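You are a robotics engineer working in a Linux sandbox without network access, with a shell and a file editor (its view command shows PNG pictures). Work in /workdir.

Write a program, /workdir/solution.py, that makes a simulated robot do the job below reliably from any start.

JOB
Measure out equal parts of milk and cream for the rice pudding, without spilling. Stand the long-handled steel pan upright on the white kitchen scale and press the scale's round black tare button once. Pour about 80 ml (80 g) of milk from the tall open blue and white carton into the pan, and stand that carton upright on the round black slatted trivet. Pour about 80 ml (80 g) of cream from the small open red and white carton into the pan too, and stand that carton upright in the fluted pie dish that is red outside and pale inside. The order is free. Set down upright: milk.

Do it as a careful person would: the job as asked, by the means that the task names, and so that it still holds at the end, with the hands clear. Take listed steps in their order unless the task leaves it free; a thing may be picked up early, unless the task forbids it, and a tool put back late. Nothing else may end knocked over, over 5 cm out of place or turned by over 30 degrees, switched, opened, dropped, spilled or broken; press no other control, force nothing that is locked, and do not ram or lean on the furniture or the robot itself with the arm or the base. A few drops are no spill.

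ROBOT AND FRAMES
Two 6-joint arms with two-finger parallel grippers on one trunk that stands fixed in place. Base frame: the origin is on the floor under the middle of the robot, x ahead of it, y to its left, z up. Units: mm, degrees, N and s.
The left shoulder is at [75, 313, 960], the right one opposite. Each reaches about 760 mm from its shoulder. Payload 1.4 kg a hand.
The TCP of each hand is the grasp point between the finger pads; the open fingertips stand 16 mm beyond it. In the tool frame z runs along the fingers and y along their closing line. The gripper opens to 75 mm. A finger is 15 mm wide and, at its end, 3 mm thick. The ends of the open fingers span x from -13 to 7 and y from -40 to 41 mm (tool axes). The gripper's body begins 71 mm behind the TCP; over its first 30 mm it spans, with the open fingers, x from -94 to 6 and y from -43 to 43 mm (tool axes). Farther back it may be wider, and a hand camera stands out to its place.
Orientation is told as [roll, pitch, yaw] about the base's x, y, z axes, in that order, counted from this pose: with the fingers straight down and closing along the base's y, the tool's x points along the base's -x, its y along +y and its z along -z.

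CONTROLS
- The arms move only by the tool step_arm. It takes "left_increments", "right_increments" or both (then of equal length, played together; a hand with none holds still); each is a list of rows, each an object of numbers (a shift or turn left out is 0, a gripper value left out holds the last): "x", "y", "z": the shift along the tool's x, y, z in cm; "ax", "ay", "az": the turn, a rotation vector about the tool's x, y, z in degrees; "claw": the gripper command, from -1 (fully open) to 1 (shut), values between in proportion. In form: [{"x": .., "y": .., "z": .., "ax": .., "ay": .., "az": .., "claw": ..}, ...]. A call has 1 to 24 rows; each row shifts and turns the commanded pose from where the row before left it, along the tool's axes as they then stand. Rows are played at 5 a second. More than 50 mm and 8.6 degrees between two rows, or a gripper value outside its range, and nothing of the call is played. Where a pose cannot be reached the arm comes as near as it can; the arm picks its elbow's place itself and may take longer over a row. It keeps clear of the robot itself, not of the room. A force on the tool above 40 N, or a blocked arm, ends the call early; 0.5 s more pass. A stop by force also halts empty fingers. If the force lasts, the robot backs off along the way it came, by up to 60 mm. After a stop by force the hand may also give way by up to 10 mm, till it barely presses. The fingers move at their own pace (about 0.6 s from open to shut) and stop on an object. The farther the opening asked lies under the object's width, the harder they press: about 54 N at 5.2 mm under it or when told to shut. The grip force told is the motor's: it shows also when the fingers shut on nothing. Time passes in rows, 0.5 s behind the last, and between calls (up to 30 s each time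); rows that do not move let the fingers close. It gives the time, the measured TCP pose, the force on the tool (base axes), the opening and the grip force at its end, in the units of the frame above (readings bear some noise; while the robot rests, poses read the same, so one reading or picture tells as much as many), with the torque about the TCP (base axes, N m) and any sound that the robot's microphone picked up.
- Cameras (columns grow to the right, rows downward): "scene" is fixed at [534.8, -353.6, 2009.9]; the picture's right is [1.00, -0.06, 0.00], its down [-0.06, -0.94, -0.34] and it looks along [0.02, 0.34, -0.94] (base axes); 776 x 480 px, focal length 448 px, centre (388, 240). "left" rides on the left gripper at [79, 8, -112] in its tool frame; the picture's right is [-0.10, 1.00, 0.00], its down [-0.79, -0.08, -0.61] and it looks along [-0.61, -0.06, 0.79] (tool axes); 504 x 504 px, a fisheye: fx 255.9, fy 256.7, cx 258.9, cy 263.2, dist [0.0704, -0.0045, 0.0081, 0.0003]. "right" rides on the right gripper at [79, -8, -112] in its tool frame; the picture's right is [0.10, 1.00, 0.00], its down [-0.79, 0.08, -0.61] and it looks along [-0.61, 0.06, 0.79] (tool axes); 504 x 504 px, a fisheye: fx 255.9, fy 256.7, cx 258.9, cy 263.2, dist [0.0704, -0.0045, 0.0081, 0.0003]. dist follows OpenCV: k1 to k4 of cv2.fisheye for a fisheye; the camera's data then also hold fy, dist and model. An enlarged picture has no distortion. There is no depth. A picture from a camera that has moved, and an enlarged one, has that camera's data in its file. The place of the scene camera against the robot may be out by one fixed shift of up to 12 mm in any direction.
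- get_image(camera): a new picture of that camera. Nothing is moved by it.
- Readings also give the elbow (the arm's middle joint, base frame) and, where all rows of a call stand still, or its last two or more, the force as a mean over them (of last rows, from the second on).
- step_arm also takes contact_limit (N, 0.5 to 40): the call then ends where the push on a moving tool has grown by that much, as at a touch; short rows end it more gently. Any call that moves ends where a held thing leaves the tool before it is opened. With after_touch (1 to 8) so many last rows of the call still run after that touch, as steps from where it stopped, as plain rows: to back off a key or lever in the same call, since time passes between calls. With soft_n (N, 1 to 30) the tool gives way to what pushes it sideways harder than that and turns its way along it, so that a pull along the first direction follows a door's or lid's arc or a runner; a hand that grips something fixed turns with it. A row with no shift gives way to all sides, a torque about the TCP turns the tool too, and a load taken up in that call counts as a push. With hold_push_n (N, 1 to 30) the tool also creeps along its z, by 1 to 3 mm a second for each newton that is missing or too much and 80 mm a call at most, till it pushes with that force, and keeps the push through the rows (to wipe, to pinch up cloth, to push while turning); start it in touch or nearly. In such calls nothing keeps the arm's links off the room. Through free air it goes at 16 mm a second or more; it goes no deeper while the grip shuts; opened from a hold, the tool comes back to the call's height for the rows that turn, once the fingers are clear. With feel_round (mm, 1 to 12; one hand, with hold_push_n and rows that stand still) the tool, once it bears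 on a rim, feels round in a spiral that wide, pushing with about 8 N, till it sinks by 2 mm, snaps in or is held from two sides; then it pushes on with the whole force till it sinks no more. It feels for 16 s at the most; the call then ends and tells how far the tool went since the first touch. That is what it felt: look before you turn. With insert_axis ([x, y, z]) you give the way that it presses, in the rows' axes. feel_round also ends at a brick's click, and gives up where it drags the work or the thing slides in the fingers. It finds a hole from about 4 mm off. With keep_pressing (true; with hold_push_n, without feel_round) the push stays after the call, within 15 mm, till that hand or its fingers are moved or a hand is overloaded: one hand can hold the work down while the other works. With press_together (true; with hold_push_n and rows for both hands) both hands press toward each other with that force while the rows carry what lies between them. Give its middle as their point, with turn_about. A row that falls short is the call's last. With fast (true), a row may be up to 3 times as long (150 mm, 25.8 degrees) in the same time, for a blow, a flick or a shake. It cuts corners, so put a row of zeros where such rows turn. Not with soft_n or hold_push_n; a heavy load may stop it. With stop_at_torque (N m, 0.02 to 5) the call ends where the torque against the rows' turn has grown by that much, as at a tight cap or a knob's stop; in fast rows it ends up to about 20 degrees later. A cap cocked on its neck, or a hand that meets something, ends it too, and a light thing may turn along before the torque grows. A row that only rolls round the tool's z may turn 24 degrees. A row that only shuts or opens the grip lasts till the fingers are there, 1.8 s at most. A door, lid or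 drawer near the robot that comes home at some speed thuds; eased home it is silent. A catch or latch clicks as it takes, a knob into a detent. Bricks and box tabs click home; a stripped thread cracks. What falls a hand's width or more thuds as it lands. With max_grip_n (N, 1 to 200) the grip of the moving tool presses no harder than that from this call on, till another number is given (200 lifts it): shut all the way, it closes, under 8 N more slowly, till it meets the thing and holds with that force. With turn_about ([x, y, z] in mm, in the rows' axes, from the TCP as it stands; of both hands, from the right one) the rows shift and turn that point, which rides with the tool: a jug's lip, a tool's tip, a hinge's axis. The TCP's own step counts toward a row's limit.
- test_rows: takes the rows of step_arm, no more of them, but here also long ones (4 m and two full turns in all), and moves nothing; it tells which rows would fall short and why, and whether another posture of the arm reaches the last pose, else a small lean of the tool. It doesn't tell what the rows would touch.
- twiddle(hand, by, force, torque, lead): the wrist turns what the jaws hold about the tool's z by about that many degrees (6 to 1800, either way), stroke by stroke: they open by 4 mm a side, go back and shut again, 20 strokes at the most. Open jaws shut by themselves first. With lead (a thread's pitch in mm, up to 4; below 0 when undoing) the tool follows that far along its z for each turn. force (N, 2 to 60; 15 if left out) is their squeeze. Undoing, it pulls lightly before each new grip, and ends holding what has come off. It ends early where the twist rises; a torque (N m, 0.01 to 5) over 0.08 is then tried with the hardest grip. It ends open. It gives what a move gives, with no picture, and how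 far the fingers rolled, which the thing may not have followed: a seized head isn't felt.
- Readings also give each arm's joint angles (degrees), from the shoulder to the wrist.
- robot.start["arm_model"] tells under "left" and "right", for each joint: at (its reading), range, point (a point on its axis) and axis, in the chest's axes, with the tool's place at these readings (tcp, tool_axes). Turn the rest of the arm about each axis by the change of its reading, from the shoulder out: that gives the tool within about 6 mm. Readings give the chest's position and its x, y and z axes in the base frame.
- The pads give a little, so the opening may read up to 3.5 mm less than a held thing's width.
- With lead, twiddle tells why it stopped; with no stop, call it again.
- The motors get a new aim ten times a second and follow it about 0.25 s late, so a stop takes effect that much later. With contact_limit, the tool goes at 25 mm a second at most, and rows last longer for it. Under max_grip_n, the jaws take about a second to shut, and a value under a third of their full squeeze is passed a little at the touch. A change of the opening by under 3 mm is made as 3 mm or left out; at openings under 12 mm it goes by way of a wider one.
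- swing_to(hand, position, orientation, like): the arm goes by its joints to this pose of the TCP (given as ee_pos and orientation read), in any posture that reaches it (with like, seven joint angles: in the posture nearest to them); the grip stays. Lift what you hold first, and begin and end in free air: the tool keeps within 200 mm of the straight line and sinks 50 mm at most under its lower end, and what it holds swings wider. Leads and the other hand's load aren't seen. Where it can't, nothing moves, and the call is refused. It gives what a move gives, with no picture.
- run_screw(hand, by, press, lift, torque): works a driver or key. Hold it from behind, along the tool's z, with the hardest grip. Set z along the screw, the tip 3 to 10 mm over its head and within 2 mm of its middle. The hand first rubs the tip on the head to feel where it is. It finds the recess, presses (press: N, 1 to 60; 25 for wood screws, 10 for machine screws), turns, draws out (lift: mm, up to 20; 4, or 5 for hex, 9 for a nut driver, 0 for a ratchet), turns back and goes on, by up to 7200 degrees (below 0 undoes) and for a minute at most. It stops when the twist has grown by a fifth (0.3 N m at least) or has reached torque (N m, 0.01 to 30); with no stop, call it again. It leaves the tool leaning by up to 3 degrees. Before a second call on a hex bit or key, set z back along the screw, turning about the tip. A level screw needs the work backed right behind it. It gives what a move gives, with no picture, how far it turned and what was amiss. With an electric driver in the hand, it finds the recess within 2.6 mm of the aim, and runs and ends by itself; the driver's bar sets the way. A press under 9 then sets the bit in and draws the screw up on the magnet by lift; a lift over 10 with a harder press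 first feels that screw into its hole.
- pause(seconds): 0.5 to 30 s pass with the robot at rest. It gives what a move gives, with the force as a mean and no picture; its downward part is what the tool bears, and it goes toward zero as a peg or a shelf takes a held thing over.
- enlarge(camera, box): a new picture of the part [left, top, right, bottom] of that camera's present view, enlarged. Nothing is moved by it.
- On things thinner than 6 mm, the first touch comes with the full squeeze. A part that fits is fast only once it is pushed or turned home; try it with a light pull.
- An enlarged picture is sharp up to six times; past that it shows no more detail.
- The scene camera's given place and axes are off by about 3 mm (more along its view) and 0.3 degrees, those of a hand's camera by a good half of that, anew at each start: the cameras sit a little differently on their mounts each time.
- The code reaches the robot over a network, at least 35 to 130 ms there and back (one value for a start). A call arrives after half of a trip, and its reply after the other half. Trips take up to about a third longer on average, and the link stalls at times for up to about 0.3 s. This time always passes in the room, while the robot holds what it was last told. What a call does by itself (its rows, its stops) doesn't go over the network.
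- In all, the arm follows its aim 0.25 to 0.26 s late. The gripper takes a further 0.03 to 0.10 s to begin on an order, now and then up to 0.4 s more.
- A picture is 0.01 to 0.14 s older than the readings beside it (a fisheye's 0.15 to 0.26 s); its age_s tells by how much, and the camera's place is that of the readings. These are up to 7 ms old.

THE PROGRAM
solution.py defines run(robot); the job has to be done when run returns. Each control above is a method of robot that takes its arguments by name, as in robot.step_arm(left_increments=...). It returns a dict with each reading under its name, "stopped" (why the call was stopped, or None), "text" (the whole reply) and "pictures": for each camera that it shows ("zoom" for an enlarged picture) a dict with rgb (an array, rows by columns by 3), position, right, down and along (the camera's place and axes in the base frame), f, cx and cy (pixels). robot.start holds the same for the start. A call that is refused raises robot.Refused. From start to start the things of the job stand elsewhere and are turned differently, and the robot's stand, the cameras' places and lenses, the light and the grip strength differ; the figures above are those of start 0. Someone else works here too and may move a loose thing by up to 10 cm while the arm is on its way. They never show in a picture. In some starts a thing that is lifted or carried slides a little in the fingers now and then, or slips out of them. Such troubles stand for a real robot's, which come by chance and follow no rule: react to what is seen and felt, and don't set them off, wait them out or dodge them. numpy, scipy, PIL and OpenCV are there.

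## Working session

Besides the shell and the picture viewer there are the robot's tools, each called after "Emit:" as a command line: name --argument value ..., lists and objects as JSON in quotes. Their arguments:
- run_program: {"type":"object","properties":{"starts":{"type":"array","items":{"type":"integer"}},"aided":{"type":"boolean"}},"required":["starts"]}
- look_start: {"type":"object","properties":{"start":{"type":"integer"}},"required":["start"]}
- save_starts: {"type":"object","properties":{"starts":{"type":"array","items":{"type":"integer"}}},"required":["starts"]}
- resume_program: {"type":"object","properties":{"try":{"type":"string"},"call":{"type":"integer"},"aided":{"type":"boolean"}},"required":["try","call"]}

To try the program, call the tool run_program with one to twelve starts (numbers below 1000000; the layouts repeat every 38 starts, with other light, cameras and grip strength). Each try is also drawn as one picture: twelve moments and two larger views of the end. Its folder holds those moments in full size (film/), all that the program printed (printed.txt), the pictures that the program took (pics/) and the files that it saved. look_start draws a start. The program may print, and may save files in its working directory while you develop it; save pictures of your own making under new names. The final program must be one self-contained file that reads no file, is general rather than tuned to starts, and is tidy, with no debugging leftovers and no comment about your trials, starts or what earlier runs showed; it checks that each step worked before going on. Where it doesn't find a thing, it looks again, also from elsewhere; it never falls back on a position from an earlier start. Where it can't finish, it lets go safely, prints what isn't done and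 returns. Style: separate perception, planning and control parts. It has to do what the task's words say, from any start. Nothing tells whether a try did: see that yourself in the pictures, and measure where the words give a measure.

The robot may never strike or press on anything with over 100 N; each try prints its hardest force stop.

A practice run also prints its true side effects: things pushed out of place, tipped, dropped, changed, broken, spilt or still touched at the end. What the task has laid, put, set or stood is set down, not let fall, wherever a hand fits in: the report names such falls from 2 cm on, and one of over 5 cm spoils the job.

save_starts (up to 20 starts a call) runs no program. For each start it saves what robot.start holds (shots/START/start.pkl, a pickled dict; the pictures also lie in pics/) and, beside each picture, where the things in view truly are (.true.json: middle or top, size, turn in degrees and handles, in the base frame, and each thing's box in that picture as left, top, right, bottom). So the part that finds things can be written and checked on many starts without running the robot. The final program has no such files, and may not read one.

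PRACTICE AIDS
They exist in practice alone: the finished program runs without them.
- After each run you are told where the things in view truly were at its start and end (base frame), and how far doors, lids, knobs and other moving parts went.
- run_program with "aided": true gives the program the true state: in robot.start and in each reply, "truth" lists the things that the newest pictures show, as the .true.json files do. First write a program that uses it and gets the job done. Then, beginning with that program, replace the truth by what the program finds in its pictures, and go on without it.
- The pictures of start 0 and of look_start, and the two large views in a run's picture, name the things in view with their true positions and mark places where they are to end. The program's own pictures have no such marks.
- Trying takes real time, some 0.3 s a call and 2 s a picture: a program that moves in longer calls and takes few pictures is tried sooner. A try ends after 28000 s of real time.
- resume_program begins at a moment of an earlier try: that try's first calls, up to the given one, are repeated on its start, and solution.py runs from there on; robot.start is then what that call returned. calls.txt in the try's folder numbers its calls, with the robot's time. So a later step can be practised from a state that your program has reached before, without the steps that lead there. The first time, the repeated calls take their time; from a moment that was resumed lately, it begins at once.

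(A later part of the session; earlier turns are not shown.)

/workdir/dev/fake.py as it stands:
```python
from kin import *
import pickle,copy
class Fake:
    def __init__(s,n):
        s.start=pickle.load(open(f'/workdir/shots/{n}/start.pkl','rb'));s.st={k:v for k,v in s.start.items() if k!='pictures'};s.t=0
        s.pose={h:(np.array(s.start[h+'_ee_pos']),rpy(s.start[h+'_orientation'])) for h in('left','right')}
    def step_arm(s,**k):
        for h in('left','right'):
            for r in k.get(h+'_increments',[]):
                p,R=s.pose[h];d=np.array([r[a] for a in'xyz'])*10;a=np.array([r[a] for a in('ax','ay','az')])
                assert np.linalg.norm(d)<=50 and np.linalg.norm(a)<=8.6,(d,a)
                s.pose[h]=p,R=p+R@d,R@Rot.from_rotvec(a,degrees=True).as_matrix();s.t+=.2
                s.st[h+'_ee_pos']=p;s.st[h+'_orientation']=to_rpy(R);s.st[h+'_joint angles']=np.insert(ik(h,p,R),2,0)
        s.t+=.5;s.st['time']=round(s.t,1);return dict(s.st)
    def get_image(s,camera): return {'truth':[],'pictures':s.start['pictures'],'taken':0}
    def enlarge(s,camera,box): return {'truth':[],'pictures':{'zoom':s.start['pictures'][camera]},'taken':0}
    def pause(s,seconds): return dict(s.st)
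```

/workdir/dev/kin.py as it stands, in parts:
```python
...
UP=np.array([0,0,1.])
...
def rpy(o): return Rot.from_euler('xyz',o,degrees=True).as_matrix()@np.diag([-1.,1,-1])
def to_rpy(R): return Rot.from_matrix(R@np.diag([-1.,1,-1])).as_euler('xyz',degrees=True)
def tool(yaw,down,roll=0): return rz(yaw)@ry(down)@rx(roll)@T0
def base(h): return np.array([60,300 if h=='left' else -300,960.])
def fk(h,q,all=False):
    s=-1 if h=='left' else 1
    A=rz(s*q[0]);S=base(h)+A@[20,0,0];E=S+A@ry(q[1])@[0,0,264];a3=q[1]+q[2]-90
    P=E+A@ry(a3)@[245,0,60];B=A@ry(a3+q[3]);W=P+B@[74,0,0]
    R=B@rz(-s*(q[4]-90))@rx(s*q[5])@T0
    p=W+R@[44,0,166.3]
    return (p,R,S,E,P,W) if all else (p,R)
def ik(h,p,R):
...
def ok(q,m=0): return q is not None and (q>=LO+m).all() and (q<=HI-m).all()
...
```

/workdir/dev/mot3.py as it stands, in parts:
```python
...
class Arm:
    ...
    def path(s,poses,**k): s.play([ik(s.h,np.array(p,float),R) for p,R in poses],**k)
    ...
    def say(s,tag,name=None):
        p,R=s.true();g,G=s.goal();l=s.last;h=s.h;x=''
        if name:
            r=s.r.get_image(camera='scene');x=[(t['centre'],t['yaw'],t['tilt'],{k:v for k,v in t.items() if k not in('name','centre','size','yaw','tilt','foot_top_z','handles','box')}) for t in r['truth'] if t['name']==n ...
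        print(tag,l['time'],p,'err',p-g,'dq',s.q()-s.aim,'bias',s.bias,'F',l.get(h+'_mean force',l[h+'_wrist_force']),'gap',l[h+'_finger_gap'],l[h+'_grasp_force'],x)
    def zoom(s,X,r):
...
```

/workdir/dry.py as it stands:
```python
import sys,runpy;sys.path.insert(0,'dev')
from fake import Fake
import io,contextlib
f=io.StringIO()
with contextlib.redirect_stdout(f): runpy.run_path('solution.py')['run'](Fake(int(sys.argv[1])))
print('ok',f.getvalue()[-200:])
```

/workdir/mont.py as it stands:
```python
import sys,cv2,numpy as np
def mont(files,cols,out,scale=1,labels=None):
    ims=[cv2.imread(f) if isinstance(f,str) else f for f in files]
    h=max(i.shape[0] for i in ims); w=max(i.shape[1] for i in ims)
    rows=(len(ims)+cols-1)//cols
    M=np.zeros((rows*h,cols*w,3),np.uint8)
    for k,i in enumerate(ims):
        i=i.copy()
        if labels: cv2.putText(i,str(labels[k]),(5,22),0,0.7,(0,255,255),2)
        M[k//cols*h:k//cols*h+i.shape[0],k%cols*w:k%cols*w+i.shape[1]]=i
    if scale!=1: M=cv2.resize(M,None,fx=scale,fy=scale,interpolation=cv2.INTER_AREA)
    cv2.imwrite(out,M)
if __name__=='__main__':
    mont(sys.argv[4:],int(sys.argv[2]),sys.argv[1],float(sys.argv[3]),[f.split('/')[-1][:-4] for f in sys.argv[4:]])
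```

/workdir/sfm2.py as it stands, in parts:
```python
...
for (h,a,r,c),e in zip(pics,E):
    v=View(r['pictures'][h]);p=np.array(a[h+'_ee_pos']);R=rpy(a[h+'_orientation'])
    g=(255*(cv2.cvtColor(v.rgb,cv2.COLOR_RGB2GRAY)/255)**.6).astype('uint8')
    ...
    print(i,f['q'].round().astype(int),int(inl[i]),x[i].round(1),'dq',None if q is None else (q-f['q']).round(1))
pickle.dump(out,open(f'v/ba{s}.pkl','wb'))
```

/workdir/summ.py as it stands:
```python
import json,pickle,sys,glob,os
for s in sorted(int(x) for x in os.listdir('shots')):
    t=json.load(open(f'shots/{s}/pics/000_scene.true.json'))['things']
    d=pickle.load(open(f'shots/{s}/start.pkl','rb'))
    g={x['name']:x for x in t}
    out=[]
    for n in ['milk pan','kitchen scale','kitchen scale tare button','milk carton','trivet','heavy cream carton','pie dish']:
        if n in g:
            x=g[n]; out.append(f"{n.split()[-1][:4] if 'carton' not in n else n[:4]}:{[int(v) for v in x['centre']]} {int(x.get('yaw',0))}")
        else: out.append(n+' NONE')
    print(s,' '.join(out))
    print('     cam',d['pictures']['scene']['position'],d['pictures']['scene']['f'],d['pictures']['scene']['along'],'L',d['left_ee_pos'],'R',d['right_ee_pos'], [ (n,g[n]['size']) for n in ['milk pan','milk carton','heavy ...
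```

```bash
cd /workdir; python - <<'E'
import sys;sys.path.insert(0,'dev')
from kin import *
import pickle
from scipy.optimize import least_squares
np.set_printoptions(precision=1,suppress=True,linewidth=200)
st,pics=pickle.load(open(f'runs/005_start0/log.pkl','rb'))
for i in (10,11,12,13,14,31):
    h,a,r,c=pics[i];print(i,a['time'],a[h+'_ee_pos'],c[0],a[h+'_wrist_force'],a['stopped'],r['pictures'][h].get('age_s'),a['text'][:200].replace('\n',' '))
for s in(0,13):
  B=pickle.load(open(f'v/ba{s}.pkl','rb'))
  for h in('left','right'):
    V=[b for i,b in enumerate(B) if b[0]==h and not(s==0 and i in(12,13))]
    for name,mask in dict(dq=[0],base=[0,1],tool=[0,2],basetool=[0,1,2],baserot=[0,1,3],gain=[0,4]).items():
        def full(y):
            z=[np.zeros(6),np.zeros(3),np.zeros(3),np.zeros(3),np.zeros(6)];k=0
            for m in mask: n=len(z[m]);z[m]=y[k:k+n];k+=n
            return z
        def res(y):
            dq,b,t,br,g=full(y);o=[]
            for _,q,p,R in V:
                p0,R0=fk(h,q+dq+g*(q-[0,0,90,0,90,0])/57);Q=Rot.from_rotvec(br,degrees=True).as_matrix();p0=base(h)+Q@(p0-base(h));R0=Q@R0
                o.append(np.r_[p0+b+R0@t-p,8*Rot.from_matrix(R0@R.T).as_rotvec(degrees=True)])
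            return np.r_[np.concatenate(o),y*.02]
        n=sum([6,3,3,3,6][m] for m in mask);f=least_squares(res,np.zeros(n));r=f.fun[:-n].reshape(-1,6)
        print(s,h,name,'rms mm %.1f deg %.2f'%(np.sqrt((r[:,:3]**2).sum(1).mean()),np.sqrt((r[:,3:]**2).sum(1).mean())/8),f.x)
E
```

```text
10 34.9 [330.2, 149.7, 1151.6] [ 330.  150. 1150.] [-1.6, 2.5, -4.2] None 0.207 time: 34.9 left_ee_pos: [330.2, 149.7, 1151.6] left_orientation: [0.0, -35.3, -20.1] left_wrist_force: [-1.6, 2.5, -4.2] left_mean force: [-1.73, 1.8, -4.24] left_ft_torque: [0.0, -0.07, -0.03] left_f
11 37.3 [429.9, 197.8, 1203.2] [ 430.  200. 1200.] [-4.3, 0.8, -7.5] None 0.202 time: 37.3 left_ee_pos: [429.9, 197.8, 1203.2] left_orientation: [0.4, -45.4, -20.1] left_wrist_force: [-4.3, 0.8, -7.5] left_mean force: [-4.58, -0.04, -7.11] left_ft_torque: [-0.03, -0.09, 0.09] lef
12 39.5 [512.3, 216.7, 1247.9] [ 500.  220. 1230.] [-3.2, -0.3, -2.8] None 0.207 time: 39.5 left_ee_pos: [512.3, 216.7, 1247.9] left_orientation: [2.5, -59.7, -22.2] left_wrist_force: [-3.2, -0.3, -2.8] left_mean force: [-2.54, -0.26, -3.98] left_ft_torque: [-0.08, -0.59, 0.02] le
13 42.4 [378.6, 97.6, 1098.7] [ 380.  100. 1100.] [5.9, -1.8, 4.8] None 0.19 time: 42.4 left_ee_pos: [378.6, 97.6, 1098.7] left_orientation: [0.0, -34.5, -10.4] left_wrist_force: [5.9, -1.8, 4.8] left_mean force: [4.61, -2.21, 4.96] left_ft_torque: [0.03, 0.13, -0.07] left_fin
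14 45.0 [379.1, 98.5, 1098.3] [ 380.  100. 1100.] [2.4, -1.9, 1.7] None 0.208 time: 45.0 left_ee_pos: [379.1, 98.5, 1098.3] left_orientation: [-0.1, -54.1, -39.7] left_wrist_force: [2.4, -1.9, 1.7] left_mean force: [1.54, -1.73, 1.9] left_ft_torque: [0.04, 0.05, 0.08] left_fing
31 92.2 [501.1, -216.9, 1229.6] [ 500. -220. 1230.] [-2.9, -0.1, -2.8] None 0.231 time: 92.2 left_ee_pos: [329.9, 300.4, 1151.0] left_orientation: [0.2, -35.4, -0.4] left_wrist_force: [-2.1, 1.2, -2.5] left_mean force: [-1.2, -0.07, -1.92] left_ft_torque: [0.02, -0.01, -0.02] left_
0 left dq rms mm 13.0 deg 0.61 [-1.   6.9 -3.9  4.6 -1.5  0.3]
0 left base rms mm 2.5 deg 0.47 [ 0.6  0.6  1.   6.1 -0.7  1.6 35.1 -0.6  1. ]
0 left tool rms mm 11.1 deg 0.79 [-2.   5.8 -4.9  6.6 -2.  -0.5 -4.9 -6.  11.3]
0 left basetool rms mm 1.6 deg 0.47 [ 0.6  0.   0.6  7.1 -0.7  1.6 36.6 -1.  -4.7 -4.6  0.4 -0.5]
0 left baserot rms mm 2.3 deg 0.22 [ 0.1  0.6 -0.3  6.6 -1.5  1.7 33.   3.3 -1.1  1.   0.7 -0.1]
0 left gain rms mm 10.0 deg 0.92 [-0.4  7.3 -4.4  4.  -1.4  0.6 -1.8  0.4  1.4  0.7 -1.2  0.1]
0 right dq rms mm 3.3 deg 0.30 [-0.   1.2 -2.3  1.7  1.2 -3.1]
0 right base rms mm 2.1 deg 0.21 [ 0.7  0.2 -0.1  0.7  1.7 -2.5  3.4 -3.3  5.6]
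0 right tool rms mm 3.0 deg 0.26 [ 0.2  1.3 -1.4  0.8  1.4 -3.  -0.4 -1.6 -4.5]
0 right basetool rms mm 1.5 deg 0.21 [ 0.8  0.4  0.   0.4  1.7 -2.5  5.6 -2.1  4.4  1.8 -1.  -4.4]
0 right baserot rms mm 2.1 deg 0.21 [ 0.4  0.2 -0.1  0.7  1.7 -2.6  3.4 -3.   5.7  0.  -0.   0.4]
0 right gain rms mm 3.2 deg 0.30 [ 0.   1.3 -2.3  1.8  1.2 -3.1 -0.2  0.5  0.2 -0.  -0.  -0. ]
13 left dq rms mm 3.0 deg 0.20 [ 0.4  1.7 -1.9  1.6  0.8 -2.2]
13 left base rms mm 1.4 deg 0.20 [ 0.5  0.4 -0.1  1.2  0.9 -2.2  5.4 -1.6  3.2]
13 left tool rms mm 2.5 deg 0.21 [ 0.   1.5 -1.9  1.7  0.6 -2.5 -1.  -2.5  0.5]
13 left basetool rms mm 1.2 deg 0.20 [ 0.4  0.6 -0.4  1.2  0.8 -2.3  5.4 -0.6  3.   0.7 -1.6 -0.8]
13 left baserot rms mm 1.0 deg 0.14 [ 0.3  0.8 -0.7  1.7  0.7 -1.8  6.8  1.   1.5  0.3 -0.4 -0.3]
13 left gain rms mm 2.2 deg 0.24 [ 0.6  1.8 -2.1  1.9  0.9 -2.1 -0.3  0.4  0.5 -0.1  0.1  0.1]
13 right dq rms mm 2.5 deg 0.23 [-1.2  0.2 -0.9  1.7 -1.5  2.6]
13 right base rms mm 1.5 deg 0.20 [-0.6  0.1 -0.1  1.  -1.2  3.1 -0.4 -3.7  2.8]
13 right tool rms mm 1.8 deg 0.21 [-1.   0.5 -0.2  0.7 -1.4  2.8  0.7 -1.5 -5. ]
13 right basetool rms mm 0.8 deg 0.20 [-0.6  0.4 -0.1  0.7 -1.2  3.   0.5 -3.8  2.8  1.9  0.5 -2.6]
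13 right baserot rms mm 1.4 deg 0.15 [-0.2  0.5 -0.5  1.4 -1.3  3.4  0.8 -5.6  1.4 -0.2 -0.4 -0.2]
13 right gain rms mm 2.1 deg 0.23 [-1.3  0.2 -0.9  2.3 -1.5  2.6  0.1  0.5 -0.  -0.5  0.1  0. ]
```

```bash
cd /workdir
python - <<'E'
import sys;sys.path.insert(0,'dev')
from kin import *
np.set_printoptions(precision=0,suppress=True,linewidth=200)
for x in (200,250,300,350,400):
  for z in (1180,1220,1260,1300):
    for d in range(80,20,-1):
        q=ik('right',np.array([x,-300,z]),tool(0,d))
        if ok(q) and q[3]<81 and q[2]>28: 
            p,R=fk('right',q);print(x,z,d,q,p+R@[79,0,-112]);break
import pickle
print(sorted({(tuple(np.round(pickle.load(open(f'shots/{s}/start.pkl','rb'))[h+'_ee_pos'],-1)),) for s in range(38) for h in('left','right')}))
E
python summ.py | grep -v '^   ' | cut -c1-200
```

```text
200 1180 38 [  0. -43.  90.  81.  90.   0.] [  63. -300. 1187.]
200 1220 31 [  0. -42.  82.  81.  90.   0.] [  63. -300. 1210.]
200 1260 25 [  0. -39.  73.  81.  90.   0.] [  65. -300. 1236.]
250 1180 45 [  0. -30.  84.  81.  90.   0.] [ 115. -300. 1203.]
250 1220 37 [  0. -30.  77.  80.  90.   0.] [ 113. -300. 1224.]
250 1260 30 [  0. -29.  68.  80.  90.   0.] [ 114. -300. 1248.]
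250 1300 23 [  0. -26.  60.  80.  90.   0.] [ 116. -300. 1271.]
300 1180 49 [  0. -18.  77.  81.  90.   0.] [ 167. -300. 1213.]
300 1220 41 [  0. -19.  70.  80.  90.   0.] [ 164. -300. 1234.]
300 1260 34 [  0. -18.  61.  81.  90.   0.] [ 163. -300. 1257.]
300 1300 26 [  0. -17.  54.  79.  90.   0.] [ 165. -300. 1278.]
350 1180 51 [ 0. -7. 67. 80. 90.  0.] [ 218. -300. 1217.]
350 1220 43 [ 0. -8. 61. 80. 90.  0.] [ 214. -300. 1239.]
350 1260 36 [ 0. -7. 52. 81. 90.  0.] [ 213. -300. 1262.]
350 1300 28 [ 0. -6. 44. 79. 90.  0.] [ 214. -300. 1283.]
400 1180 51 [ 0.  4. 57. 80. 90.  0.] [ 268. -300. 1217.]
400 1220 44 [ 0.  4. 49. 81. 90.  0.] [ 265. -300. 1241.]
400 1260 36 [ 0.  4. 42. 80. 90.  0.] [ 263. -300. 1262.]
400 1300 28 [ 0.  5. 34. 79. 90.  0.] [ 264. -300. 1283.]
[((np.float64(240.0), np.float64(-460.0), np.float64(1030.0)),), ((np.float64(240.0), np.float64(490.0), np.float64(1030.0)),), ((np.float64(280.0), np.float64(570.0), np.float64(890.0)),), ((np.float64(280.0), np.float64(580.0), np.float64(890.0)),), ((np.float64(290.0), np.float64(-380.0), np.float64(880.0)),), ((np.float64(300.0), np.float64(-300.0), np.float64(880.0)),), ((np.float64(300.0), np.float64(-250.0), np.float64(880.0)),), ((np.float64(300.0), np.float64(-240.0), np.float64(880.0)),), ((np.float64(300.0), np.float64(300.0), np.float64(880.0)),), ((np.float64(300.0), np.float64(300.0), np.float64(890.0)),), ((np.float64(310.0), np.float64(-300.0), np.float64(880.0)),), ((np.float64(310.0), np.float64(-300.0), np.float64(890.0)),), ((np.float64(310.0), np.float64(300.0), np.float64(880.0)),), ((np.float64(310.0), np.float64(300.0), np.float64(890.0)),), ((np.float64(310.0), np.float64(300.0), np.float64(1030.0)),), ((np.float64(310.0), np.float64(540.0), np.float64(890.0)),), ((np.float64(310.0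), np.float64(550.0), np.float64(890.0)),), ((np.float64(310.0), np.float64(560.0), np.float64(890.0)),), ((np.float64(310.0), np.float64(560.0), np.float64(900.0)),), ((np.float64(320.0), np.float64(550.0), np.float64(890.0)),), ((np.float64(400.0), np.float64(-300.0), np.float64(880.0)),), ((np.float64(400.0), np.float64(-300.0), np.float64(890.0)),)]
0 pan:[488, 326, 949] 90 scal:[570, -20, 909] -90 butt:[484, -75, 919] 0 milk:[633, 146, 1016] -35 triv:[616, 330, 909] -90 heav:[537, -383, 966] 95 dish:[739, -264, 922] -93
1 pan:[483, 325, 949] 90 scal:[570, -20, 909] -90 butt:[484, -75, 919] 0 milk:[615, 172, 1016] 162 triv:[615, 330, 909] -90 heav:[436, -201, 966] 108 dish:[696, -294, 922] -103
2 pan:[483, 325, 949] 90 scal:[570, -20, 909] -90 butt:[484, -75, 919] 0 milk:[625, 149, 1016] 65 triv:[615, 330, 909] -90 heav:[487, -363, 966] -158 dish:[717, -275, 922] 97
3 pan:[433, 275, 949] 90 scal:[520, -70, 909] -90 butt:[434, -125, 919] 0 milk:[573, 73, 1016] -71 triv:[565, 280, 909] -90 heav:[392, -242, 966] 20 dish:[690, -330, 922] 172
4 pan:[483, 125, 949] 90 scal:[570, -220, 909] -90 butt:[484, -275, 919] 0 milk:[621, -64, 1016] 13 triv:[615, 130, 909] -90 heav:[460, -391, 966] 166 dish:[735, -462, 922] 86
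5 pan:[483, 325, 949] 90 scal:[570, -20, 909] -90 butt:[484, -75, 919] 0 milk:[558, 122, 1016] 12 triv:[615, 330, 909] -90 heav:[449, -188, 966] 74 dish:[740, -297, 922] 104
6 pan:[483, 325, 949] 90 scal:[570, -20, 909] -90 butt:[484, -75, 919] 0 milk:[624, 149, 1016] 174 triv:[615, 330, 909] -90 heav:[508, -231, 966] 3 dish:[710, -282, 922] -165
7 pan:[532, 365, 949] 88 scal:[670, -20, 909] -90 butt:[584, -75, 919] 0 milk:[628, 127, 1016] -157 triv:[715, 330, 909] -90 heav:[525, -182, 966] -172 dish:[740, -309, 922] -87
8 pan:[483, 325, 949] 90 scal:[570, -20, 909] -90 butt:[484, -75, 919] 0 milk:[655, 164, 1016] -89 triv:[615, 330, 909] -90 heav:[498, -328, 966] -159 dish:[746, -300, 922] 84
9 pan:[483, 325, 949] 90 scal:[570, -20, 909] -90 butt:[484, -75, 919] 0 milk:[646, 140, 1016] -172 triv:[615, 330, 909] -90 heav:[472, -341, 966] -95 dish:[746, -279, 922] 84
10 pan:[483, 325, 949] 90 scal:[570, -20, 909] -90 butt:[484, -75, 919] 0 milk:[639, 130, 1016] -126 triv:[615, 330, 909] -90 heav:[489, -367, 966] -163 dish:[694, -288, 922] -2
11 pan:[483, 225, 949] 90 scal:[570, -120, 909] -90 butt:[484, -175, 919] 0 milk:[622, 78, 1016] -119 triv:[615, 230, 909] -90 heav:[464, -336, 966] 75 dish:[737, -377, 922] -86
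12 pan:[483, 325, 949] 90 scal:[570, -20, 909] -90 butt:[484, -75, 919] 0 milk:[618, 169, 1016] -155 triv:[615, 330, 909] -90 heav:[511, -262, 966] -68 dish:[750, -289, 922] 179
13 pan:[483, 325, 949] 90 scal:[570, -20, 909] -90 butt:[484, -75, 919] 0 milk:[625, 137, 1016] -66 triv:[615, 330, 909] -90 heav:[526, -268, 966] -119 dish:[735, -296, 922] -95
14 pan:[433, 275, 949] 90 scal:[520, -70, 909] -90 butt:[434, -125, 919] 0 milk:[587, 117, 1016] 153 triv:[565, 280, 909] -90 heav:[451, -249, 966] -128 dish:[660, -320, 922] 167
15 pan:[483, 225, 949] 90 scal:[570, -120, 909] -90 butt:[484, -175, 919] 0 milk:[620, 82, 1016] -159 triv:[615, 230, 909] -90 heav:[539, -315, 966] -92 dish:[731, -354, 922] 87
16 pan:[483, 375, 949] 90 kitchen scale NONE butt:[484, -25, 919] 0 milk:[629, 226, 1016] 71 triv:[615, 380, 909] -90 heav:[420, -229, 966] 163 dish:[671, -202, 922] 3
17 pan:[483, 325, 949] 90 scal:[570, -20, 909] -90 butt:[484, -75, 919] 0 milk:[613, 120, 1016] 0 triv:[615, 330, 909] -90 heav:[390, -205, 966] 139 dish:[750, -292, 922] -175
18 pan:[483, 325, 949] 90 scal:[570, -20, 909] -90 butt:[484, -75, 919] 0 milk:[631, 135, 1016] 17 triv:[615, 330, 909] -90 heav:[491, -357, 966] 129 dish:[716, -274, 922] -169
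19 pan:[483, 325, 949] 90 scal:[570, -20, 909] -90 butt:[484, -75, 919] 0 milk:[627, 157, 1016] -24 triv:[615, 330, 909] -90 heav:[521, -299, 966] -33 dish:[737, -254, 922] -92
20 pan:[483, 225, 949] 90 scal:[570, -120, 909] -90 butt:[484, -175, 919] 0 milk:[628, 38, 1016] -13 triv:[615, 230, 909] -90 heav:[496, -290, 966] 24 dish:[688, -351, 922] -180
21 pan:[483, 325, 949] 90 scal:[570, -20, 909] -90 butt:[484, -75, 919] 0 milk:[627, 175, 1016] -70 triv:[615, 330, 909] -90 heav:[515, -384, 966] 101 dish:[699, -319, 922] 176
22 pan:[483, 325, 949] 90 scal:[570, -20, 909] -90 butt:[484, -75, 919] 0 milk:[632, 161, 1016] -113 triv:[615, 330, 909] -90 heav:[526, -378, 966] -147 dish:[709, -259, 922] 178
23 pan:[483, 325, 949] 90 scal:[570, -20, 909] -90 butt:[484, -75, 919] 0 milk:[623, 117, 1016] 10 triv:[615, 330, 909] -90 heav:[514, -328, 966] -75 dish:[710, -310, 922] -90
24 pan:[483, 325, 949] 90 scal:[570, -20, 909] -90 butt:[484, -75, 919] 0 milk:[654, 140, 1016] 100 triv:[615, 330, 909] -90 heav:[464, -298, 966] 130 dish:[732, -324, 922] -1
25 pan:[583, 325, 949] 90 scal:[670, -20, 909] -90 butt:[584, -75, 919] 0 milk:[738, 153, 1016] -102 triv:[715, 330, 909] -90 heav:[574, -173, 966] -107 dish:[833, -305, 922] 78
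26 pan:[485, 375, 949] 90 scal:[570, 30, 909] -90 butt:[484, -25, 919] 0 milk:[644, 196, 1016] -20 triv:[615, 380, 909] -90 heav:[384, -138, 966] 78 dish:[740, -243, 922] 93
27 pan:[362, 325, 949] 90 scal:[520, -20, 909] -90 butt:[434, -75, 919] 0 milk:[499, 179, 1016] -171 triv:[565, 330, 909] -90 heav:[413, -225, 966] -26 dish:[637, -312, 922] 0
28 pan:[483, 325, 949] 90 scal:[570, -20, 909] -90 butt:[484, -75, 919] 0 milk:[616, 178, 1016] -89 triv:[615, 330, 909] -90 heav:[496, -362, 966] -111 dish:[702, -292, 922] 0
29 pan:[424, 227, 949] 85 scal:[570, -70, 909] -90 butt:[484, -125, 919] 0 milk:[603, 117, 1016] 175 triv:[615, 280, 909] -90 heav:[407, -275, 966] 145 dish:[655, -340, 922] 178
30 pan:[583, 325, 949] 90 scal:[670, -20, 909] -90 butt:[584, -75, 919] 0 milk:[706, 186, 1016] 86 triv:[715, 330, 909] -90 heav:[519, -202, 966] 52 dish:[792, -293, 922] 17
31 pan:[433, 275, 949] 90 scal:[520, -70, 909] -90 butt:[434, -125, 919] 0 milk:[521, 68, 1016] -89 triv:[565, 280, 909] -90 heav:[443, -246, 966] 30 dish:[659, -322, 922] -3
32 pan:[483, 325, 949] 90 scal:[570, -20, 909] -90 butt:[484, -75, 919] 0 milk:[627, 179, 1016] -22 triv:[615, 330, 909] -90 heav:[502, -276, 966] 54 dish:[717, -291, 922] -89
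33 pan:[483, 325, 949] 90 scal:[570, -20, 909] -90 butt:[484, -75, 919] 0 milk:[649, 149, 1016] 177 triv:[615, 330, 909] -90 heav:[492, -290, 966] -93 dish:[709, -264, 922] 90
34 pan:[483, 325, 949] 90 scal:[570, -20, 909] -90 butt:[484, -75, 919] 0 milk:[626, 169, 1016] 168 triv:[615, 330, 909] -90 heav:[456, -228, 966] -44 dish:[726, -255, 922] 93
35 pan:[483, 325, 949] 90 scal:[570, -20, 909] -90 butt:[484, -75, 919] 0 milk:[584, 124, 1016] 93 triv:[615, 330, 909] -90 heav:[510, -178, 966] -2 dish:[734, -298, 922] 84
36 pan:[433, 325, 949] 90 kitchen scale NONE butt:[434, -75, 919] 0 milk:[595, 164, 1016] -168 triv:[565, 330, 909] -90 heav:[336, -190, 966] 14 dish:[693, -297, 922] -178
37 pan:[483, 225, 949] 90 scal:[570, -120, 909] -90 butt:[484, -175, 919] 0 milk:[628, 27, 1016] 25 triv:[615, 230, 909] -90 heav:[485, -358, 966] 148 dish:[685, -401, 922] 169
39 pan:[483, 325, 949] 90 scal:[570, -20, 909] -90 butt:[484, -75, 919] 0 milk:[615, 172, 1016] 162 triv:[615, 330, 909] -90 heav:[436, -201, 966] 108 dish:[696, -294, 922] -103
```

```bash
cd /workdir; cat > solution.py <<'E'
import sys; sys.path.insert(0,'/workdir/dev')
from kin import *
import pickle
np.set_printoptions(precision=1,suppress=True,linewidth=200)
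SURVEY=[(0,-18,76,80,0,0),(28,-18,76,80,-10,-25),(30,5,50,79,-25,15),(0,10,36,78,0,0),(-30,0,58,79,25,-15),(-28,-30,82,78,10,25),(0,-27,100,48,0,0)]
def joints(h,s):
    g=-1 if h=='left' else 1
    return np.array([g*s[0]+10,s[1],s[2],s[3],90-g*s[4],g*s[5]],float)
def run(robot):
    H=('left','right');st=robot.start
    cur={h:(np.array(st[h+'_ee_pos']),rpy(st[h+'_orientation'])) for h in H}
    def play(P):
        rows={}
        for h in H:
            rows[h]=[]
            for p,R in P[h]:
                cp,cR=cur[h];d=cR.T@(p-cp);a=Rot.from_matrix(cR.T@R).as_rotvec(degrees=True)
                rows[h].append(dict(zip(('x','y','z','ax','ay','az'),map(float,[*d/10,*a]))));cur[h]=p,R
        for i in range(0,len(rows[h]),24): r=robot.step_arm(**{h+'_increments':rows[h][i:i+24] for h in H})
        return r
    def ease(n): return (1-np.cos(np.pi*np.arange(1,n+1)/n))/2
    play({h:[(cur[h][0]+UP*t*max(0,1025-cur[h][0][2]),cur[h][1]) for t in ease(7)] for h in H})
    q={h:ik(h,*cur[h]) for h in H};log=[];osc=[]
    for s in SURVEY:
        g={h:joints(h,s) for h in H};n=2
        while 1:
            P={h:[fk(h,q[h]+(g[h]-q[h])*t) for t in ease(n)] for h in H}
            if all(np.linalg.norm(a[0]-b[0])<45 and np.degrees(Rot.from_matrix(a[1].T@b[1]).magnitude())<8 for h in H for a,b in zip([cur[h]]+P[h],P[h])):break
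            n+=1
        r0=play(P);q=g;r=play({h:[cur[h]] for h in H})
        osc.append([np.abs(np.array(r[h+'_joint angles'])-r0[h+'_joint angles']).max() for h in H])
        for h in H: log.append((h,r,robot.get_image(camera=h),cur[h]))
    print(np.array(osc).T.ravel(),r['time'])
    pickle.dump((st,log),open('log.pkl','wb'))
E
python - <<'E'
import sys;sys.path.insert(0,'.')
from solution import *
for s in SURVEY:
    for h in('left','right'):
        p,R=fk(h,joints(h,s));print(p.round(),to_rpy(R).round(),end='   ')
    print()
E
python dry.py 13; python dry.py 36;rm -f log.pkl
```

```text
[ 299.  258. 1184.] [  0. -42. -10.]   [ 299. -258. 1184.] [  0. -42.  10.]   
[ 304.  330. 1191.] [-29. -33.  48.]   [ 280. -188. 1191.] [-29. -33.  68.]   
[ 405.  362. 1223.] [ -9. -50.  -2.]   [ 363. -124. 1223.] [ -9. -50.  18.]   
[ 429.  235. 1262.] [ -0. -56. -10.]   [ 429. -235. 1262.] [  0. -56.  10.]   
[ 345.  139. 1208.] [ 10. -48. -20.]   [ 383. -354. 1208.] [ 10. -48.   0.]   
[ 245.  215. 1205.] [ 34. -40. -71.]   [ 263. -316. 1205.] [ 34. -40. -51.]   
[ 356.  248. 1163.] [  0. -59. -10.]   [ 356. -248. 1163.] [  0. -59.  10.]   
ok [0. 0. 0. 0. 0. 0. 0. 0. 0. 0. 0. 0. 0. 0.] 36.7

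ok [0. 0. 0. 0. 0. 0. 0. 0. 0. 0. 0. 0. 0. 0.] 35.9
```

Emit:
run_program --starts '[0,4,7,17,25,27,29,36]' --aided true

```text
start 0: the program ran to its end; ended at 24 s after 29 calls; force stops 0; side effects: none; picture: runs/013_start0/film.png
truly, at the start (base frame, mm): milk pan middle [488.0, 326.0, 949.0], turned 90.0 degrees; kitchen scale pan top [588.0, -20.0, 918.0], turned -90.0 degrees; kitchen scale tare button middle [484.0, -75.0, 919.0], slid to -0.0 (shut 0.0, open 2.0); milk carton middle [633.0, 146.0, 1016.0], turned -35.0 degrees; trivet middle [616.0, 330.0, 909.0], turned -90.0 degrees; heavy cream carton middle [537.0, -383.0, 966.0], turned 95.0 degrees; pie dish middle [739.0, -264.0, 922.0], turned -93.0 degrees; lid middle [450.0, 650.0, 905.0], turned -90.0 degrees; lid middle [450.0, 750.0, 905.0], turned -90.0 degrees; dish cupboard drawer middle [596.0, -276.0, 779.0], slid to -0.0 (shut 0.0, open 465.0); salt shaker middle [666.0, 606.0, 935.0], turned -90.0 degrees; cinnamon sugar jar middle [694.0, 470.0, 981.0], turned -90.0 degrees; kitchen scale middle [570.0, -20.0, 909.0], turned -90.0 degrees; left pantry cupboard door middle [401.0, 648.0, 510.0], turned to 0.0 degrees (shut 0.0, open 108.0); slow cooker dial middle [703.0, 350.0, 943.0], turned to 0.0 degrees (shut 0.0, open 180.0); mixing bowl middle [711.0, 726.0, 974.0], turned -90.0 degrees
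truly, at the end (base frame, mm): milk pan middle [488.0, 326.0, 949.0], turned 90.0 degrees; kitchen scale pan top [588.0, -20.0, 918.0], turned -90.0 degrees; kitchen scale tare button middle [484.0, -75.0, 919.0], slid to -0.0 (shut 0.0, open 2.0); milk carton middle [633.0, 146.0, 1016.0], turned -35.0 degrees; trivet middle [616.0, 330.0, 909.0], turned -90.0 degrees; heavy cream carton middle [537.0, -383.0, 966.0], turned 95.0 degrees; pie dish middle [739.0, -264.0, 922.0], turned -93.0 degrees; kitchen scale middle [570.0, -20.0, 909.0], turned -90.0 degrees; slow cooker dial middle [703.0, 350.0, 943.0], turned to 0.0 degrees (shut 0.0, open 180.0); cinnamon sugar jar middle [694.0, 470.0, 981.0], turned -90.0 degrees; dish cupboard drawer middle [596.0, -276.0, 779.0], slid to -0.0 (shut 0.0, open 465.0)
truly, parts that move: kitchen scale tare button slides from 0 (shut) to 2 (open) mm: -0 at the start, -0 to -0 on the way, -0 at the end; dish cupboard drawer slides from 0 (shut) to 465 (open) mm: -0 at the start, -0 to -0 on the way, -0 at the end; left pantry cupboard door turns from 0 (shut) to 108 (open) degrees: 0 at the start, 0 to 0 on the way, 0 at the end; slow cooker dial turns from 0 (shut) to 180 (open) degrees: 0 at the start, 0 to 0 on the way, 0 at the end
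[0.1 0.  0.1 0.  0.1 0.2 0.1 0.1 0.  0.  0.1 0.  0.  0. ] 23.5

start 4: the program ran to its end; ended at 24 s after 29 calls; force stops 0; side effects: none; picture: runs/013_start4/film.png
truly, at the start (base frame, mm): milk pan middle [483.0, 125.0, 949.0], turned 90.0 degrees; kitchen scale pan top [588.0, -220.0, 918.0], turned -90.0 degrees; kitchen scale tare button middle [484.0, -275.0, 919.0], slid to -0.0 (shut 0.0, open 2.0); milk carton middle [621.0, -64.0, 1016.0], turned 13.0 degrees; trivet middle [615.0, 130.0, 909.0], turned -90.0 degrees; heavy cream carton middle [460.0, -391.0, 966.0], turned 166.0 degrees; pie dish middle [735.0, -462.0, 922.0], turned 86.0 degrees; lid middle [450.0, 450.0, 905.0], turned -90.0 degrees; kitchen scale middle [570.0, -220.0, 909.0], turned -90.0 degrees; lid middle [450.0, 550.0, 905.0], turned -90.0 degrees; dish cupboard drawer middle [596.0, -476.0, 779.0], slid to -0.0 (shut 0.0, open 465.0); salt shaker middle [666.0, 406.0, 935.0], turned -90.0 degrees; cinnamon sugar jar middle [694.0, 270.0, 981.0], turned -90.0 degrees; left pantry cupboard door middle [401.0, 448.0, 510.0], turned to 0.0 degrees (shut 0.0, open 108.0); slow cooker dial middle [703.0, 150.0, 943.0], turned to 0.0 degrees (shut 0.0, open 180.0)
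truly, at the end (base frame, mm): milk pan middle [483.0, 125.0, 949.0], turned 90.0 degrees; kitchen scale pan top [588.0, -220.0, 918.0], turned -90.0 degrees; kitchen scale tare button middle [484.0, -275.0, 919.0], slid to -0.0 (shut 0.0, open 2.0); milk carton middle [621.0, -64.0, 1016.0], turned 13.0 degrees; trivet middle [615.0, 130.0, 909.0], turned -90.0 degrees; heavy cream carton middle [460.0, -391.0, 966.0], turned 166.0 degrees; pie dish middle [735.0, -462.0, 922.0], turned 86.0 degrees; kitchen scale middle [570.0, -220.0, 909.0], turned -90.0 degrees; lid middle [450.0, 450.0, 905.0], turned -90.0 degrees; cinnamon sugar jar middle [694.0, 270.0, 981.0], turned -90.0 degrees; lid middle [450.0, 550.0, 905.0], turned -90.0 degrees; salt shaker middle [666.0, 406.0, 935.0], turned -90.0 degrees; slow cooker dial middle [703.0, 150.0, 943.0], turned to 0.0 degrees (shut 0.0, open 180.0)
truly, parts that move: kitchen scale tare button slides from 0 (shut) to 2 (open) mm: -0 at the start, -0 to -0 on the way, -0 at the end; dish cupboard drawer slides from 0 (shut) to 465 (open) mm: -0 at the start, -0 to -0 on the way, -0 at the end; left pantry cupboard door turns from 0 (shut) to 108 (open) degrees: 0 at the start, 0 to 0 on the way, 0 at the end; slow cooker dial turns from 0 (shut) to 180 (open) degrees: 0 at the start, 0 to 0 on the way, 0 at the end
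[0.  0.2 0.1 0.1 0.  0.2 0.5 0.1 0.  0.  0.1 0.1 0.  0.2] 23.8

start 7: the program ran to its end; ended at 25 s after 29 calls; force stops 0; side effects: none; picture: runs/013_start7/film.png
truly, at the start (base frame, mm): milk pan middle [532.0, 365.0, 949.0], turned 88.0 degrees; kitchen scale pan top [688.0, -20.0, 918.0], turned -90.0 degrees; kitchen scale tare button middle [584.0, -75.0, 919.0], slid to -0.0 (shut 0.0, open 2.0); milk carton middle [628.0, 127.0, 1016.0], turned -157.0 degrees; trivet middle [715.0, 330.0, 909.0], turned -90.0 degrees; heavy cream carton middle [525.0, -182.0, 966.0], turned -172.0 degrees; pie dish middle [740.0, -309.0, 922.0], turned -87.0 degrees; lid middle [550.0, 650.0, 905.0], turned -90.0 degrees; lid middle [550.0, 750.0, 905.0], turned -90.0 degrees; dish cupboard drawer middle [696.0, -276.0, 779.0], slid to -0.0 (shut 0.0, open 465.0); kitchen scale middle [670.0, -20.0, 909.0], turned -90.0 degrees; left pantry cupboard door middle [501.0, 648.0, 510.0], turned to 0.0 degrees (shut 0.0, open 108.0)
truly, at the end (base frame, mm): milk pan middle [532.0, 365.0, 949.0], turned 88.0 degrees; kitchen scale pan top [688.0, -20.0, 918.0], turned -90.0 degrees; kitchen scale tare button middle [584.0, -75.0, 919.0], slid to -0.0 (shut 0.0, open 2.0); milk carton middle [628.0, 127.0, 1016.0], turned -157.0 degrees; trivet middle [715.0, 330.0, 909.0], turned -90.0 degrees; heavy cream carton middle [525.0, -182.0, 966.0], turned -172.0 degrees; pie dish middle [740.0, -309.0, 922.0], turned -87.0 degrees
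truly, parts that move: kitchen scale tare button slides from 0 (shut) to 2 (open) mm: -0 at the start, -0 to -0 on the way, -0 at the end; dish cupboard drawer slides from 0 (shut) to 465 (open) mm: -0 at the start, -0 to -0 on the way, -0 at the end; left pantry cupboard door turns from 0 (shut) to 108 (open) degrees: 0 at the start, 0 to 0 on the way, 0 at the end
[0.1 0.  0.1 0.1 0.1 0.  0.  0.1 0.  0.  0.2 0.  0.2 0. ] 24.3

start 17: the program ran to its end; ended at 24 s after 29 calls; force stops 0; side effects: none; picture: runs/013_start17/film.png
truly, at the start (base frame, mm): milk pan middle [483.0, 325.0, 949.0], turned 90.0 degrees; kitchen scale pan top [588.0, -20.0, 918.0], turned -90.0 degrees; kitchen scale tare button middle [484.0, -75.0, 919.0], slid to -0.0 (shut 0.0, open 2.0); milk carton middle [613.0, 120.0, 1016.0], turned 0.0 degrees; trivet middle [615.0, 330.0, 909.0], turned -90.0 degrees; heavy cream carton middle [390.0, -205.0, 966.0], turned 139.0 degrees; pie dish middle [750.0, -292.0, 922.0], turned -175.0 degrees; lid middle [450.0, 650.0, 905.0], turned -90.0 degrees; lid middle [450.0, 750.0, 905.0], turned -90.0 degrees; dish cupboard drawer middle [596.0, -276.0, 779.0], slid to -0.0 (shut 0.0, open 465.0); salt shaker middle [666.0, 606.0, 935.0], turned -90.0 degrees; cinnamon sugar jar middle [694.0, 470.0, 981.0], turned -90.0 degrees; left pantry cupboard door middle [401.0, 648.0, 510.0], turned to 0.0 degrees (shut 0.0, open 108.0); slow cooker dial middle [703.0, 350.0, 943.0], turned to 0.0 degrees (shut 0.0, open 180.0); kitchen scale middle [570.0, -20.0, 909.0], turned -90.0 degrees; mixing bowl middle [711.0, 726.0, 974.0], turned -90.0 degrees
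truly, at the end (base frame, mm): milk pan middle [483.0, 325.0, 949.0], turned 90.0 degrees; kitchen scale pan top [588.0, -20.0, 918.0], turned -90.0 degrees; kitchen scale tare button middle [484.0, -75.0, 919.0], slid to -0.0 (shut 0.0, open 2.0); milk carton middle [613.0, 120.0, 1016.0], turned 0.0 degrees; trivet middle [615.0, 330.0, 909.0], turned -90.0 degrees; heavy cream carton middle [390.0, -205.0, 966.0], turned 139.0 degrees; pie dish middle [750.0, -292.0, 922.0], turned -175.0 degrees; kitchen scale middle [570.0, -20.0, 909.0], turned -90.0 degrees; slow cooker dial middle [703.0, 350.0, 943.0], turned to 0.0 degrees (shut 0.0, open 180.0); cinnamon sugar jar middle [694.0, 470.0, 981.0], turned -90.0 degrees; dish cupboard drawer middle [596.0, -276.0, 779.0], slid to -0.0 (shut 0.0, open 465.0)
truly, parts that move: kitchen scale tare button slides from 0 (shut) to 2 (open) mm: -0 at the start, -0 to -0 on the way, -0 at the end; dish cupboard drawer slides from 0 (shut) to 465 (open) mm: -0 at the start, -0 to -0 on the way, -0 at the end; left pantry cupboard door turns from 0 (shut) to 108 (open) degrees: 0 at the start, 0 to 0 on the way, 0 at the end; slow cooker dial turns from 0 (shut) to 180 (open) degrees: 0 at the start, 0 to 0 on the way, 0 at the end
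[0.1 0.  0.2 0.1 0.1 0.  0.1 0.2 0.  0.1 0.1 0.  0.  0.1] 24.2

start 25: the program ran to its end; ended at 25 s after 29 calls; force stops 0; side effects: none; picture: runs/013_start25/film.png
truly, at the start (base frame, mm): milk pan middle [583.0, 325.0, 949.0], turned 90.0 degrees; kitchen scale pan top [688.0, -20.0, 918.0], turned -90.0 degrees; kitchen scale tare button middle [584.0, -75.0, 919.0], slid to -0.0 (shut 0.0, open 2.0); milk carton middle [738.0, 153.0, 1016.0], turned -102.0 degrees; trivet middle [715.0, 330.0, 909.0], turned -90.0 degrees; heavy cream carton middle [574.0, -173.0, 966.0], turned -107.0 degrees; pie dish middle [833.0, -305.0, 922.0], turned 78.0 degrees; lid middle [550.0, 750.0, 905.0], turned -90.0 degrees; dish cupboard drawer middle [696.0, -276.0, 779.0], slid to -0.0 (shut 0.0, open 465.0); kitchen scale middle [670.0, -20.0, 909.0], turned -90.0 degrees; left pantry cupboard door middle [501.0, 648.0, 510.0], turned to 0.0 degrees (shut 0.0, open 108.0)
truly, at the end (base frame, mm): milk pan middle [583.0, 325.0, 949.0], turned 90.0 degrees; kitchen scale pan top [688.0, -20.0, 918.0], turned -90.0 degrees; kitchen scale tare button middle [584.0, -75.0, 919.0], slid to -0.0 (shut 0.0, open 2.0); milk carton middle [738.0, 153.0, 1016.0], turned -102.0 degrees; trivet middle [715.0, 330.0, 909.0], turned -90.0 degrees; heavy cream carton middle [574.0, -173.0, 966.0], turned -107.0 degrees; pie dish middle [833.0, -305.0, 922.0], turned 78.0 degrees
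truly, parts that move: kitchen scale tare button slides from 0 (shut) to 2 (open) mm: -0 at the start, -0 to -0 on the way, -0 at the end; dish cupboard drawer slides from 0 (shut) to 465 (open) mm: -0 at the start, -0 to -0 on the way, -0 at the end; left pantry cupboard door turns from 0 (shut) to 108 (open) degrees: 0 at the start, 0 to 0 on the way, 0 at the end
[0.  0.  0.  0.  0.  0.1 0.  0.1 0.2 0.1 0.1 0.2 0.1 0.1] 24.8

start 27: the program ran to its end; ended at 24 s after 29 calls; force stops 0; side effects: none; picture: runs/013_start27/film.png
truly, at the start (base frame, mm): milk pan middle [362.0, 325.0, 949.0], turned 90.0 degrees; kitchen scale pan top [538.0, -20.0, 918.0], turned -90.0 degrees; kitchen scale tare button middle [434.0, -75.0, 919.0], slid to -0.0 (shut 0.0, open 2.0); milk carton middle [499.0, 179.0, 1016.0], turned -171.0 degrees; trivet middle [565.0, 330.0, 909.0], turned -90.0 degrees; heavy cream carton middle [413.0, -225.0, 966.0], turned -26.0 degrees; pie dish middle [637.0, -312.0, 922.0], turned 0.0 degrees; slow cooker dial middle [653.0, 350.0, 943.0], turned to 0.0 degrees (shut 0.0, open 180.0); cinnamon sugar jar middle [644.0, 470.0, 981.0], turned -90.0 degrees; lid middle [400.0, 650.0, 905.0], turned -90.0 degrees; kitchen scale middle [520.0, -20.0, 909.0], turned -90.0 degrees; dish cupboard drawer middle [546.0, -276.0, 779.0], slid to -0.0 (shut 0.0, open 465.0); salt shaker middle [616.0, 606.0, 935.0], turned -90.0 degrees
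truly, at the end (base frame, mm): milk pan middle [362.0, 325.0, 949.0], turned 90.0 degrees; kitchen scale pan top [538.0, -20.0, 918.0], turned -90.0 degrees; kitchen scale tare button middle [434.0, -75.0, 919.0], slid to -0.0 (shut 0.0, open 2.0); milk carton middle [499.0, 179.0, 1016.0], turned -171.0 degrees; trivet middle [565.0, 330.0, 909.0], turned -90.0 degrees; heavy cream carton middle [413.0, -225.0, 966.0], turned -26.0 degrees; pie dish middle [637.0, -312.0, 922.0], turned 0.0 degrees; slow cooker dial middle [653.0, 350.0, 943.0], turned to 0.0 degrees (shut 0.0, open 180.0); kitchen scale middle [520.0, -20.0, 909.0], turned -90.0 degrees; cinnamon sugar jar middle [644.0, 470.0, 981.0], turned -90.0 degrees; dish cupboard drawer middle [546.0, -276.0, 779.0], slid to -0.0 (shut 0.0, open 465.0); wooden spoon middle [752.0, 410.0, 1042.0], turned -5.0 degrees
truly, parts that move: kitchen scale tare button slides from 0 (shut) to 2 (open) mm: -0 at the start, -0 to -0 on the way, -0 at the end; slow cooker dial turns from 0 (shut) to 180 (open) degrees: 0 at the start, 0 to 0 on the way, 0 at the end; dish cupboard drawer slides from 0 (shut) to 465 (open) mm: -0 at the start, -0 to -0 on the way, -0 at the end
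[0.  0.1 0.1 0.1 0.2 0.1 0.1 0.1 0.  0.  0.3 0.  0.  0. ] 24.1

start 29: the program ran to its end; ended at 23 s after 29 calls; force stops 0; side effects: none; picture: runs/013_start29/film.png
truly, at the start (base frame, mm): milk pan middle [424.0, 227.0, 949.0], turned 85.0 degrees; kitchen scale pan top [588.0, -70.0, 918.0], turned -90.0 degrees; kitchen scale tare button middle [484.0, -125.0, 919.0], slid to -0.0 (shut 0.0, open 2.0); milk carton middle [603.0, 117.0, 1016.0], turned 175.0 degrees; trivet middle [615.0, 280.0, 909.0], turned -90.0 degrees; heavy cream carton middle [407.0, -275.0, 966.0], turned 145.0 degrees; pie dish middle [655.0, -340.0, 922.0], turned 178.0 degrees; dish cupboard drawer middle [596.0, -326.0, 779.0], slid to -0.0 (shut 0.0, open 465.0); lid middle [450.0, 600.0, 905.0], turned -90.0 degrees; cinnamon sugar jar middle [694.0, 420.0, 981.0], turned -90.0 degrees; kitchen scale middle [570.0, -70.0, 909.0], turned -90.0 degrees; right pantry cupboard door middle [401.0, 148.0, 510.0], turned to 0.0 degrees (shut 0.0, open 108.0); lid middle [450.0, 700.0, 905.0], turned -90.0 degrees; salt shaker middle [666.0, 556.0, 935.0], turned -90.0 degrees
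truly, at the end (base frame, mm): milk pan middle [424.0, 227.0, 949.0], turned 85.0 degrees; kitchen scale pan top [588.0, -70.0, 918.0], turned -90.0 degrees; kitchen scale tare button middle [484.0, -125.0, 919.0], slid to -0.0 (shut 0.0, open 2.0); milk carton middle [603.0, 117.0, 1016.0], turned 175.0 degrees; trivet middle [615.0, 280.0, 909.0], turned -90.0 degrees; heavy cream carton middle [407.0, -275.0, 966.0], turned 145.0 degrees; pie dish middle [655.0, -340.0, 922.0], turned 178.0 degrees; kitchen scale middle [570.0, -70.0, 909.0], turned -90.0 degrees; slow cooker dial middle [703.0, 300.0, 943.0], turned to 0.0 degrees (shut 0.0, open 180.0); cinnamon sugar jar middle [694.0, 420.0, 981.0], turned -90.0 degrees
truly, parts that move: kitchen scale tare button slides from 0 (shut) to 2 (open) mm: -0 at the start, -0 to -0 on the way, -0 at the end; dish cupboard drawer slides from 0 (shut) to 465 (open) mm: -0 at the start, -0 to -0 on the way, -0 at the end; right pantry cupboard door turns from 0 (shut) to 108 (open) degrees: 0 at the start, 0 to 0 on the way, 0 at the end; slow cooker dial turns from 0 (shut) to 180 (open) degrees: 0 at the start, 0 to 0 on the way, 0 at the end
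[0.1 0.  0.1 0.  0.1 0.7 0.  0.  0.1 0.  0.1 0.  0.  0.1] 22.9

start 36: the program ran to its end; ended at 24 s after 29 calls; force stops 0; side effects: none; picture: runs/013_start36/film.png
truly, at the start (base frame, mm): milk pan middle [433.0, 325.0, 949.0], turned 90.0 degrees; kitchen scale pan top [538.0, -20.0, 918.0], turned -90.0 degrees; kitchen scale tare button middle [434.0, -75.0, 919.0], slid to -0.0 (shut 0.0, open 2.0); milk carton middle [595.0, 164.0, 1016.0], turned -168.0 degrees; trivet middle [565.0, 330.0, 909.0], turned -90.0 degrees; heavy cream carton middle [336.0, -190.0, 966.0], turned 14.0 degrees; pie dish middle [693.0, -297.0, 922.0], turned -178.0 degrees; lid middle [400.0, 650.0, 905.0], turned -90.0 degrees; lid middle [400.0, 750.0, 905.0], turned -90.0 degrees; salt shaker middle [616.0, 606.0, 935.0], turned -90.0 degrees; cinnamon sugar jar middle [644.0, 470.0, 981.0], turned -90.0 degrees; slow cooker dial middle [653.0, 350.0, 943.0], turned to 0.0 degrees (shut 0.0, open 180.0); dish cupboard drawer middle [546.0, -276.0, 779.0], slid to -0.0 (shut 0.0, open 465.0)
truly, at the end (base frame, mm): milk pan middle [433.0, 325.0, 949.0], turned 90.0 degrees; kitchen scale pan top [538.0, -20.0, 918.0], turned -90.0 degrees; kitchen scale tare button middle [434.0, -75.0, 919.0], slid to -0.0 (shut 0.0, open 2.0); milk carton middle [595.0, 164.0, 1016.0], turned -168.0 degrees; trivet middle [565.0, 330.0, 909.0], turned -90.0 degrees; heavy cream carton middle [336.0, -190.0, 966.0], turned 14.0 degrees; pie dish middle [693.0, -297.0, 922.0], turned -178.0 degrees; slow cooker dial middle [653.0, 350.0, 943.0], turned to 0.0 degrees (shut 0.0, open 180.0); kitchen scale middle [520.0, -20.0, 909.0], turned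 -90.0 degrees; cinnamon sugar jar middle [644.0, 470.0, 981.0], turned -90.0 degrees; wooden spoon middle [752.0, 410.0, 1042.0], turned -5.0 degrees; dish cupboard drawer middle [546.0, -276.0, 779.0], slid to -0.0 (shut 0.0, open 465.0)
truly, parts that move: kitchen scale tare button slides from 0 (shut) to 2 (open) mm: -0 at the start, -0 to -0 on the way, -0 at the end; slow cooker dial turns from 0 (shut) to 180 (open) degrees: 0 at the start, 0 to 0 on the way, 0 at the end; dish cupboard drawer slides from 0 (shut) to 465 (open) mm: -0 at the start, -0 to -0 on the way, -0 at the end
[0.1 0.  0.  0.4 0.  0.3 0.1 0.1 0.1 0.  0.2 0.1 0.1 0.1] 24.0
```

```bash
cd /workdir; cp solution.py dev/survey0.py; python - <<'E'
import pickle
from mont import mont
st,log=pickle.load(open('runs/013_start25/log.pkl','rb'))
mont([r['pictures'][h]['rgb'][...,::-1] for hh in('left','right') for h,a,r,c in log if h==hh],5,'v/a.png',.7,[str(i) for i in range(14)])
E
```

```text
(no output)
```

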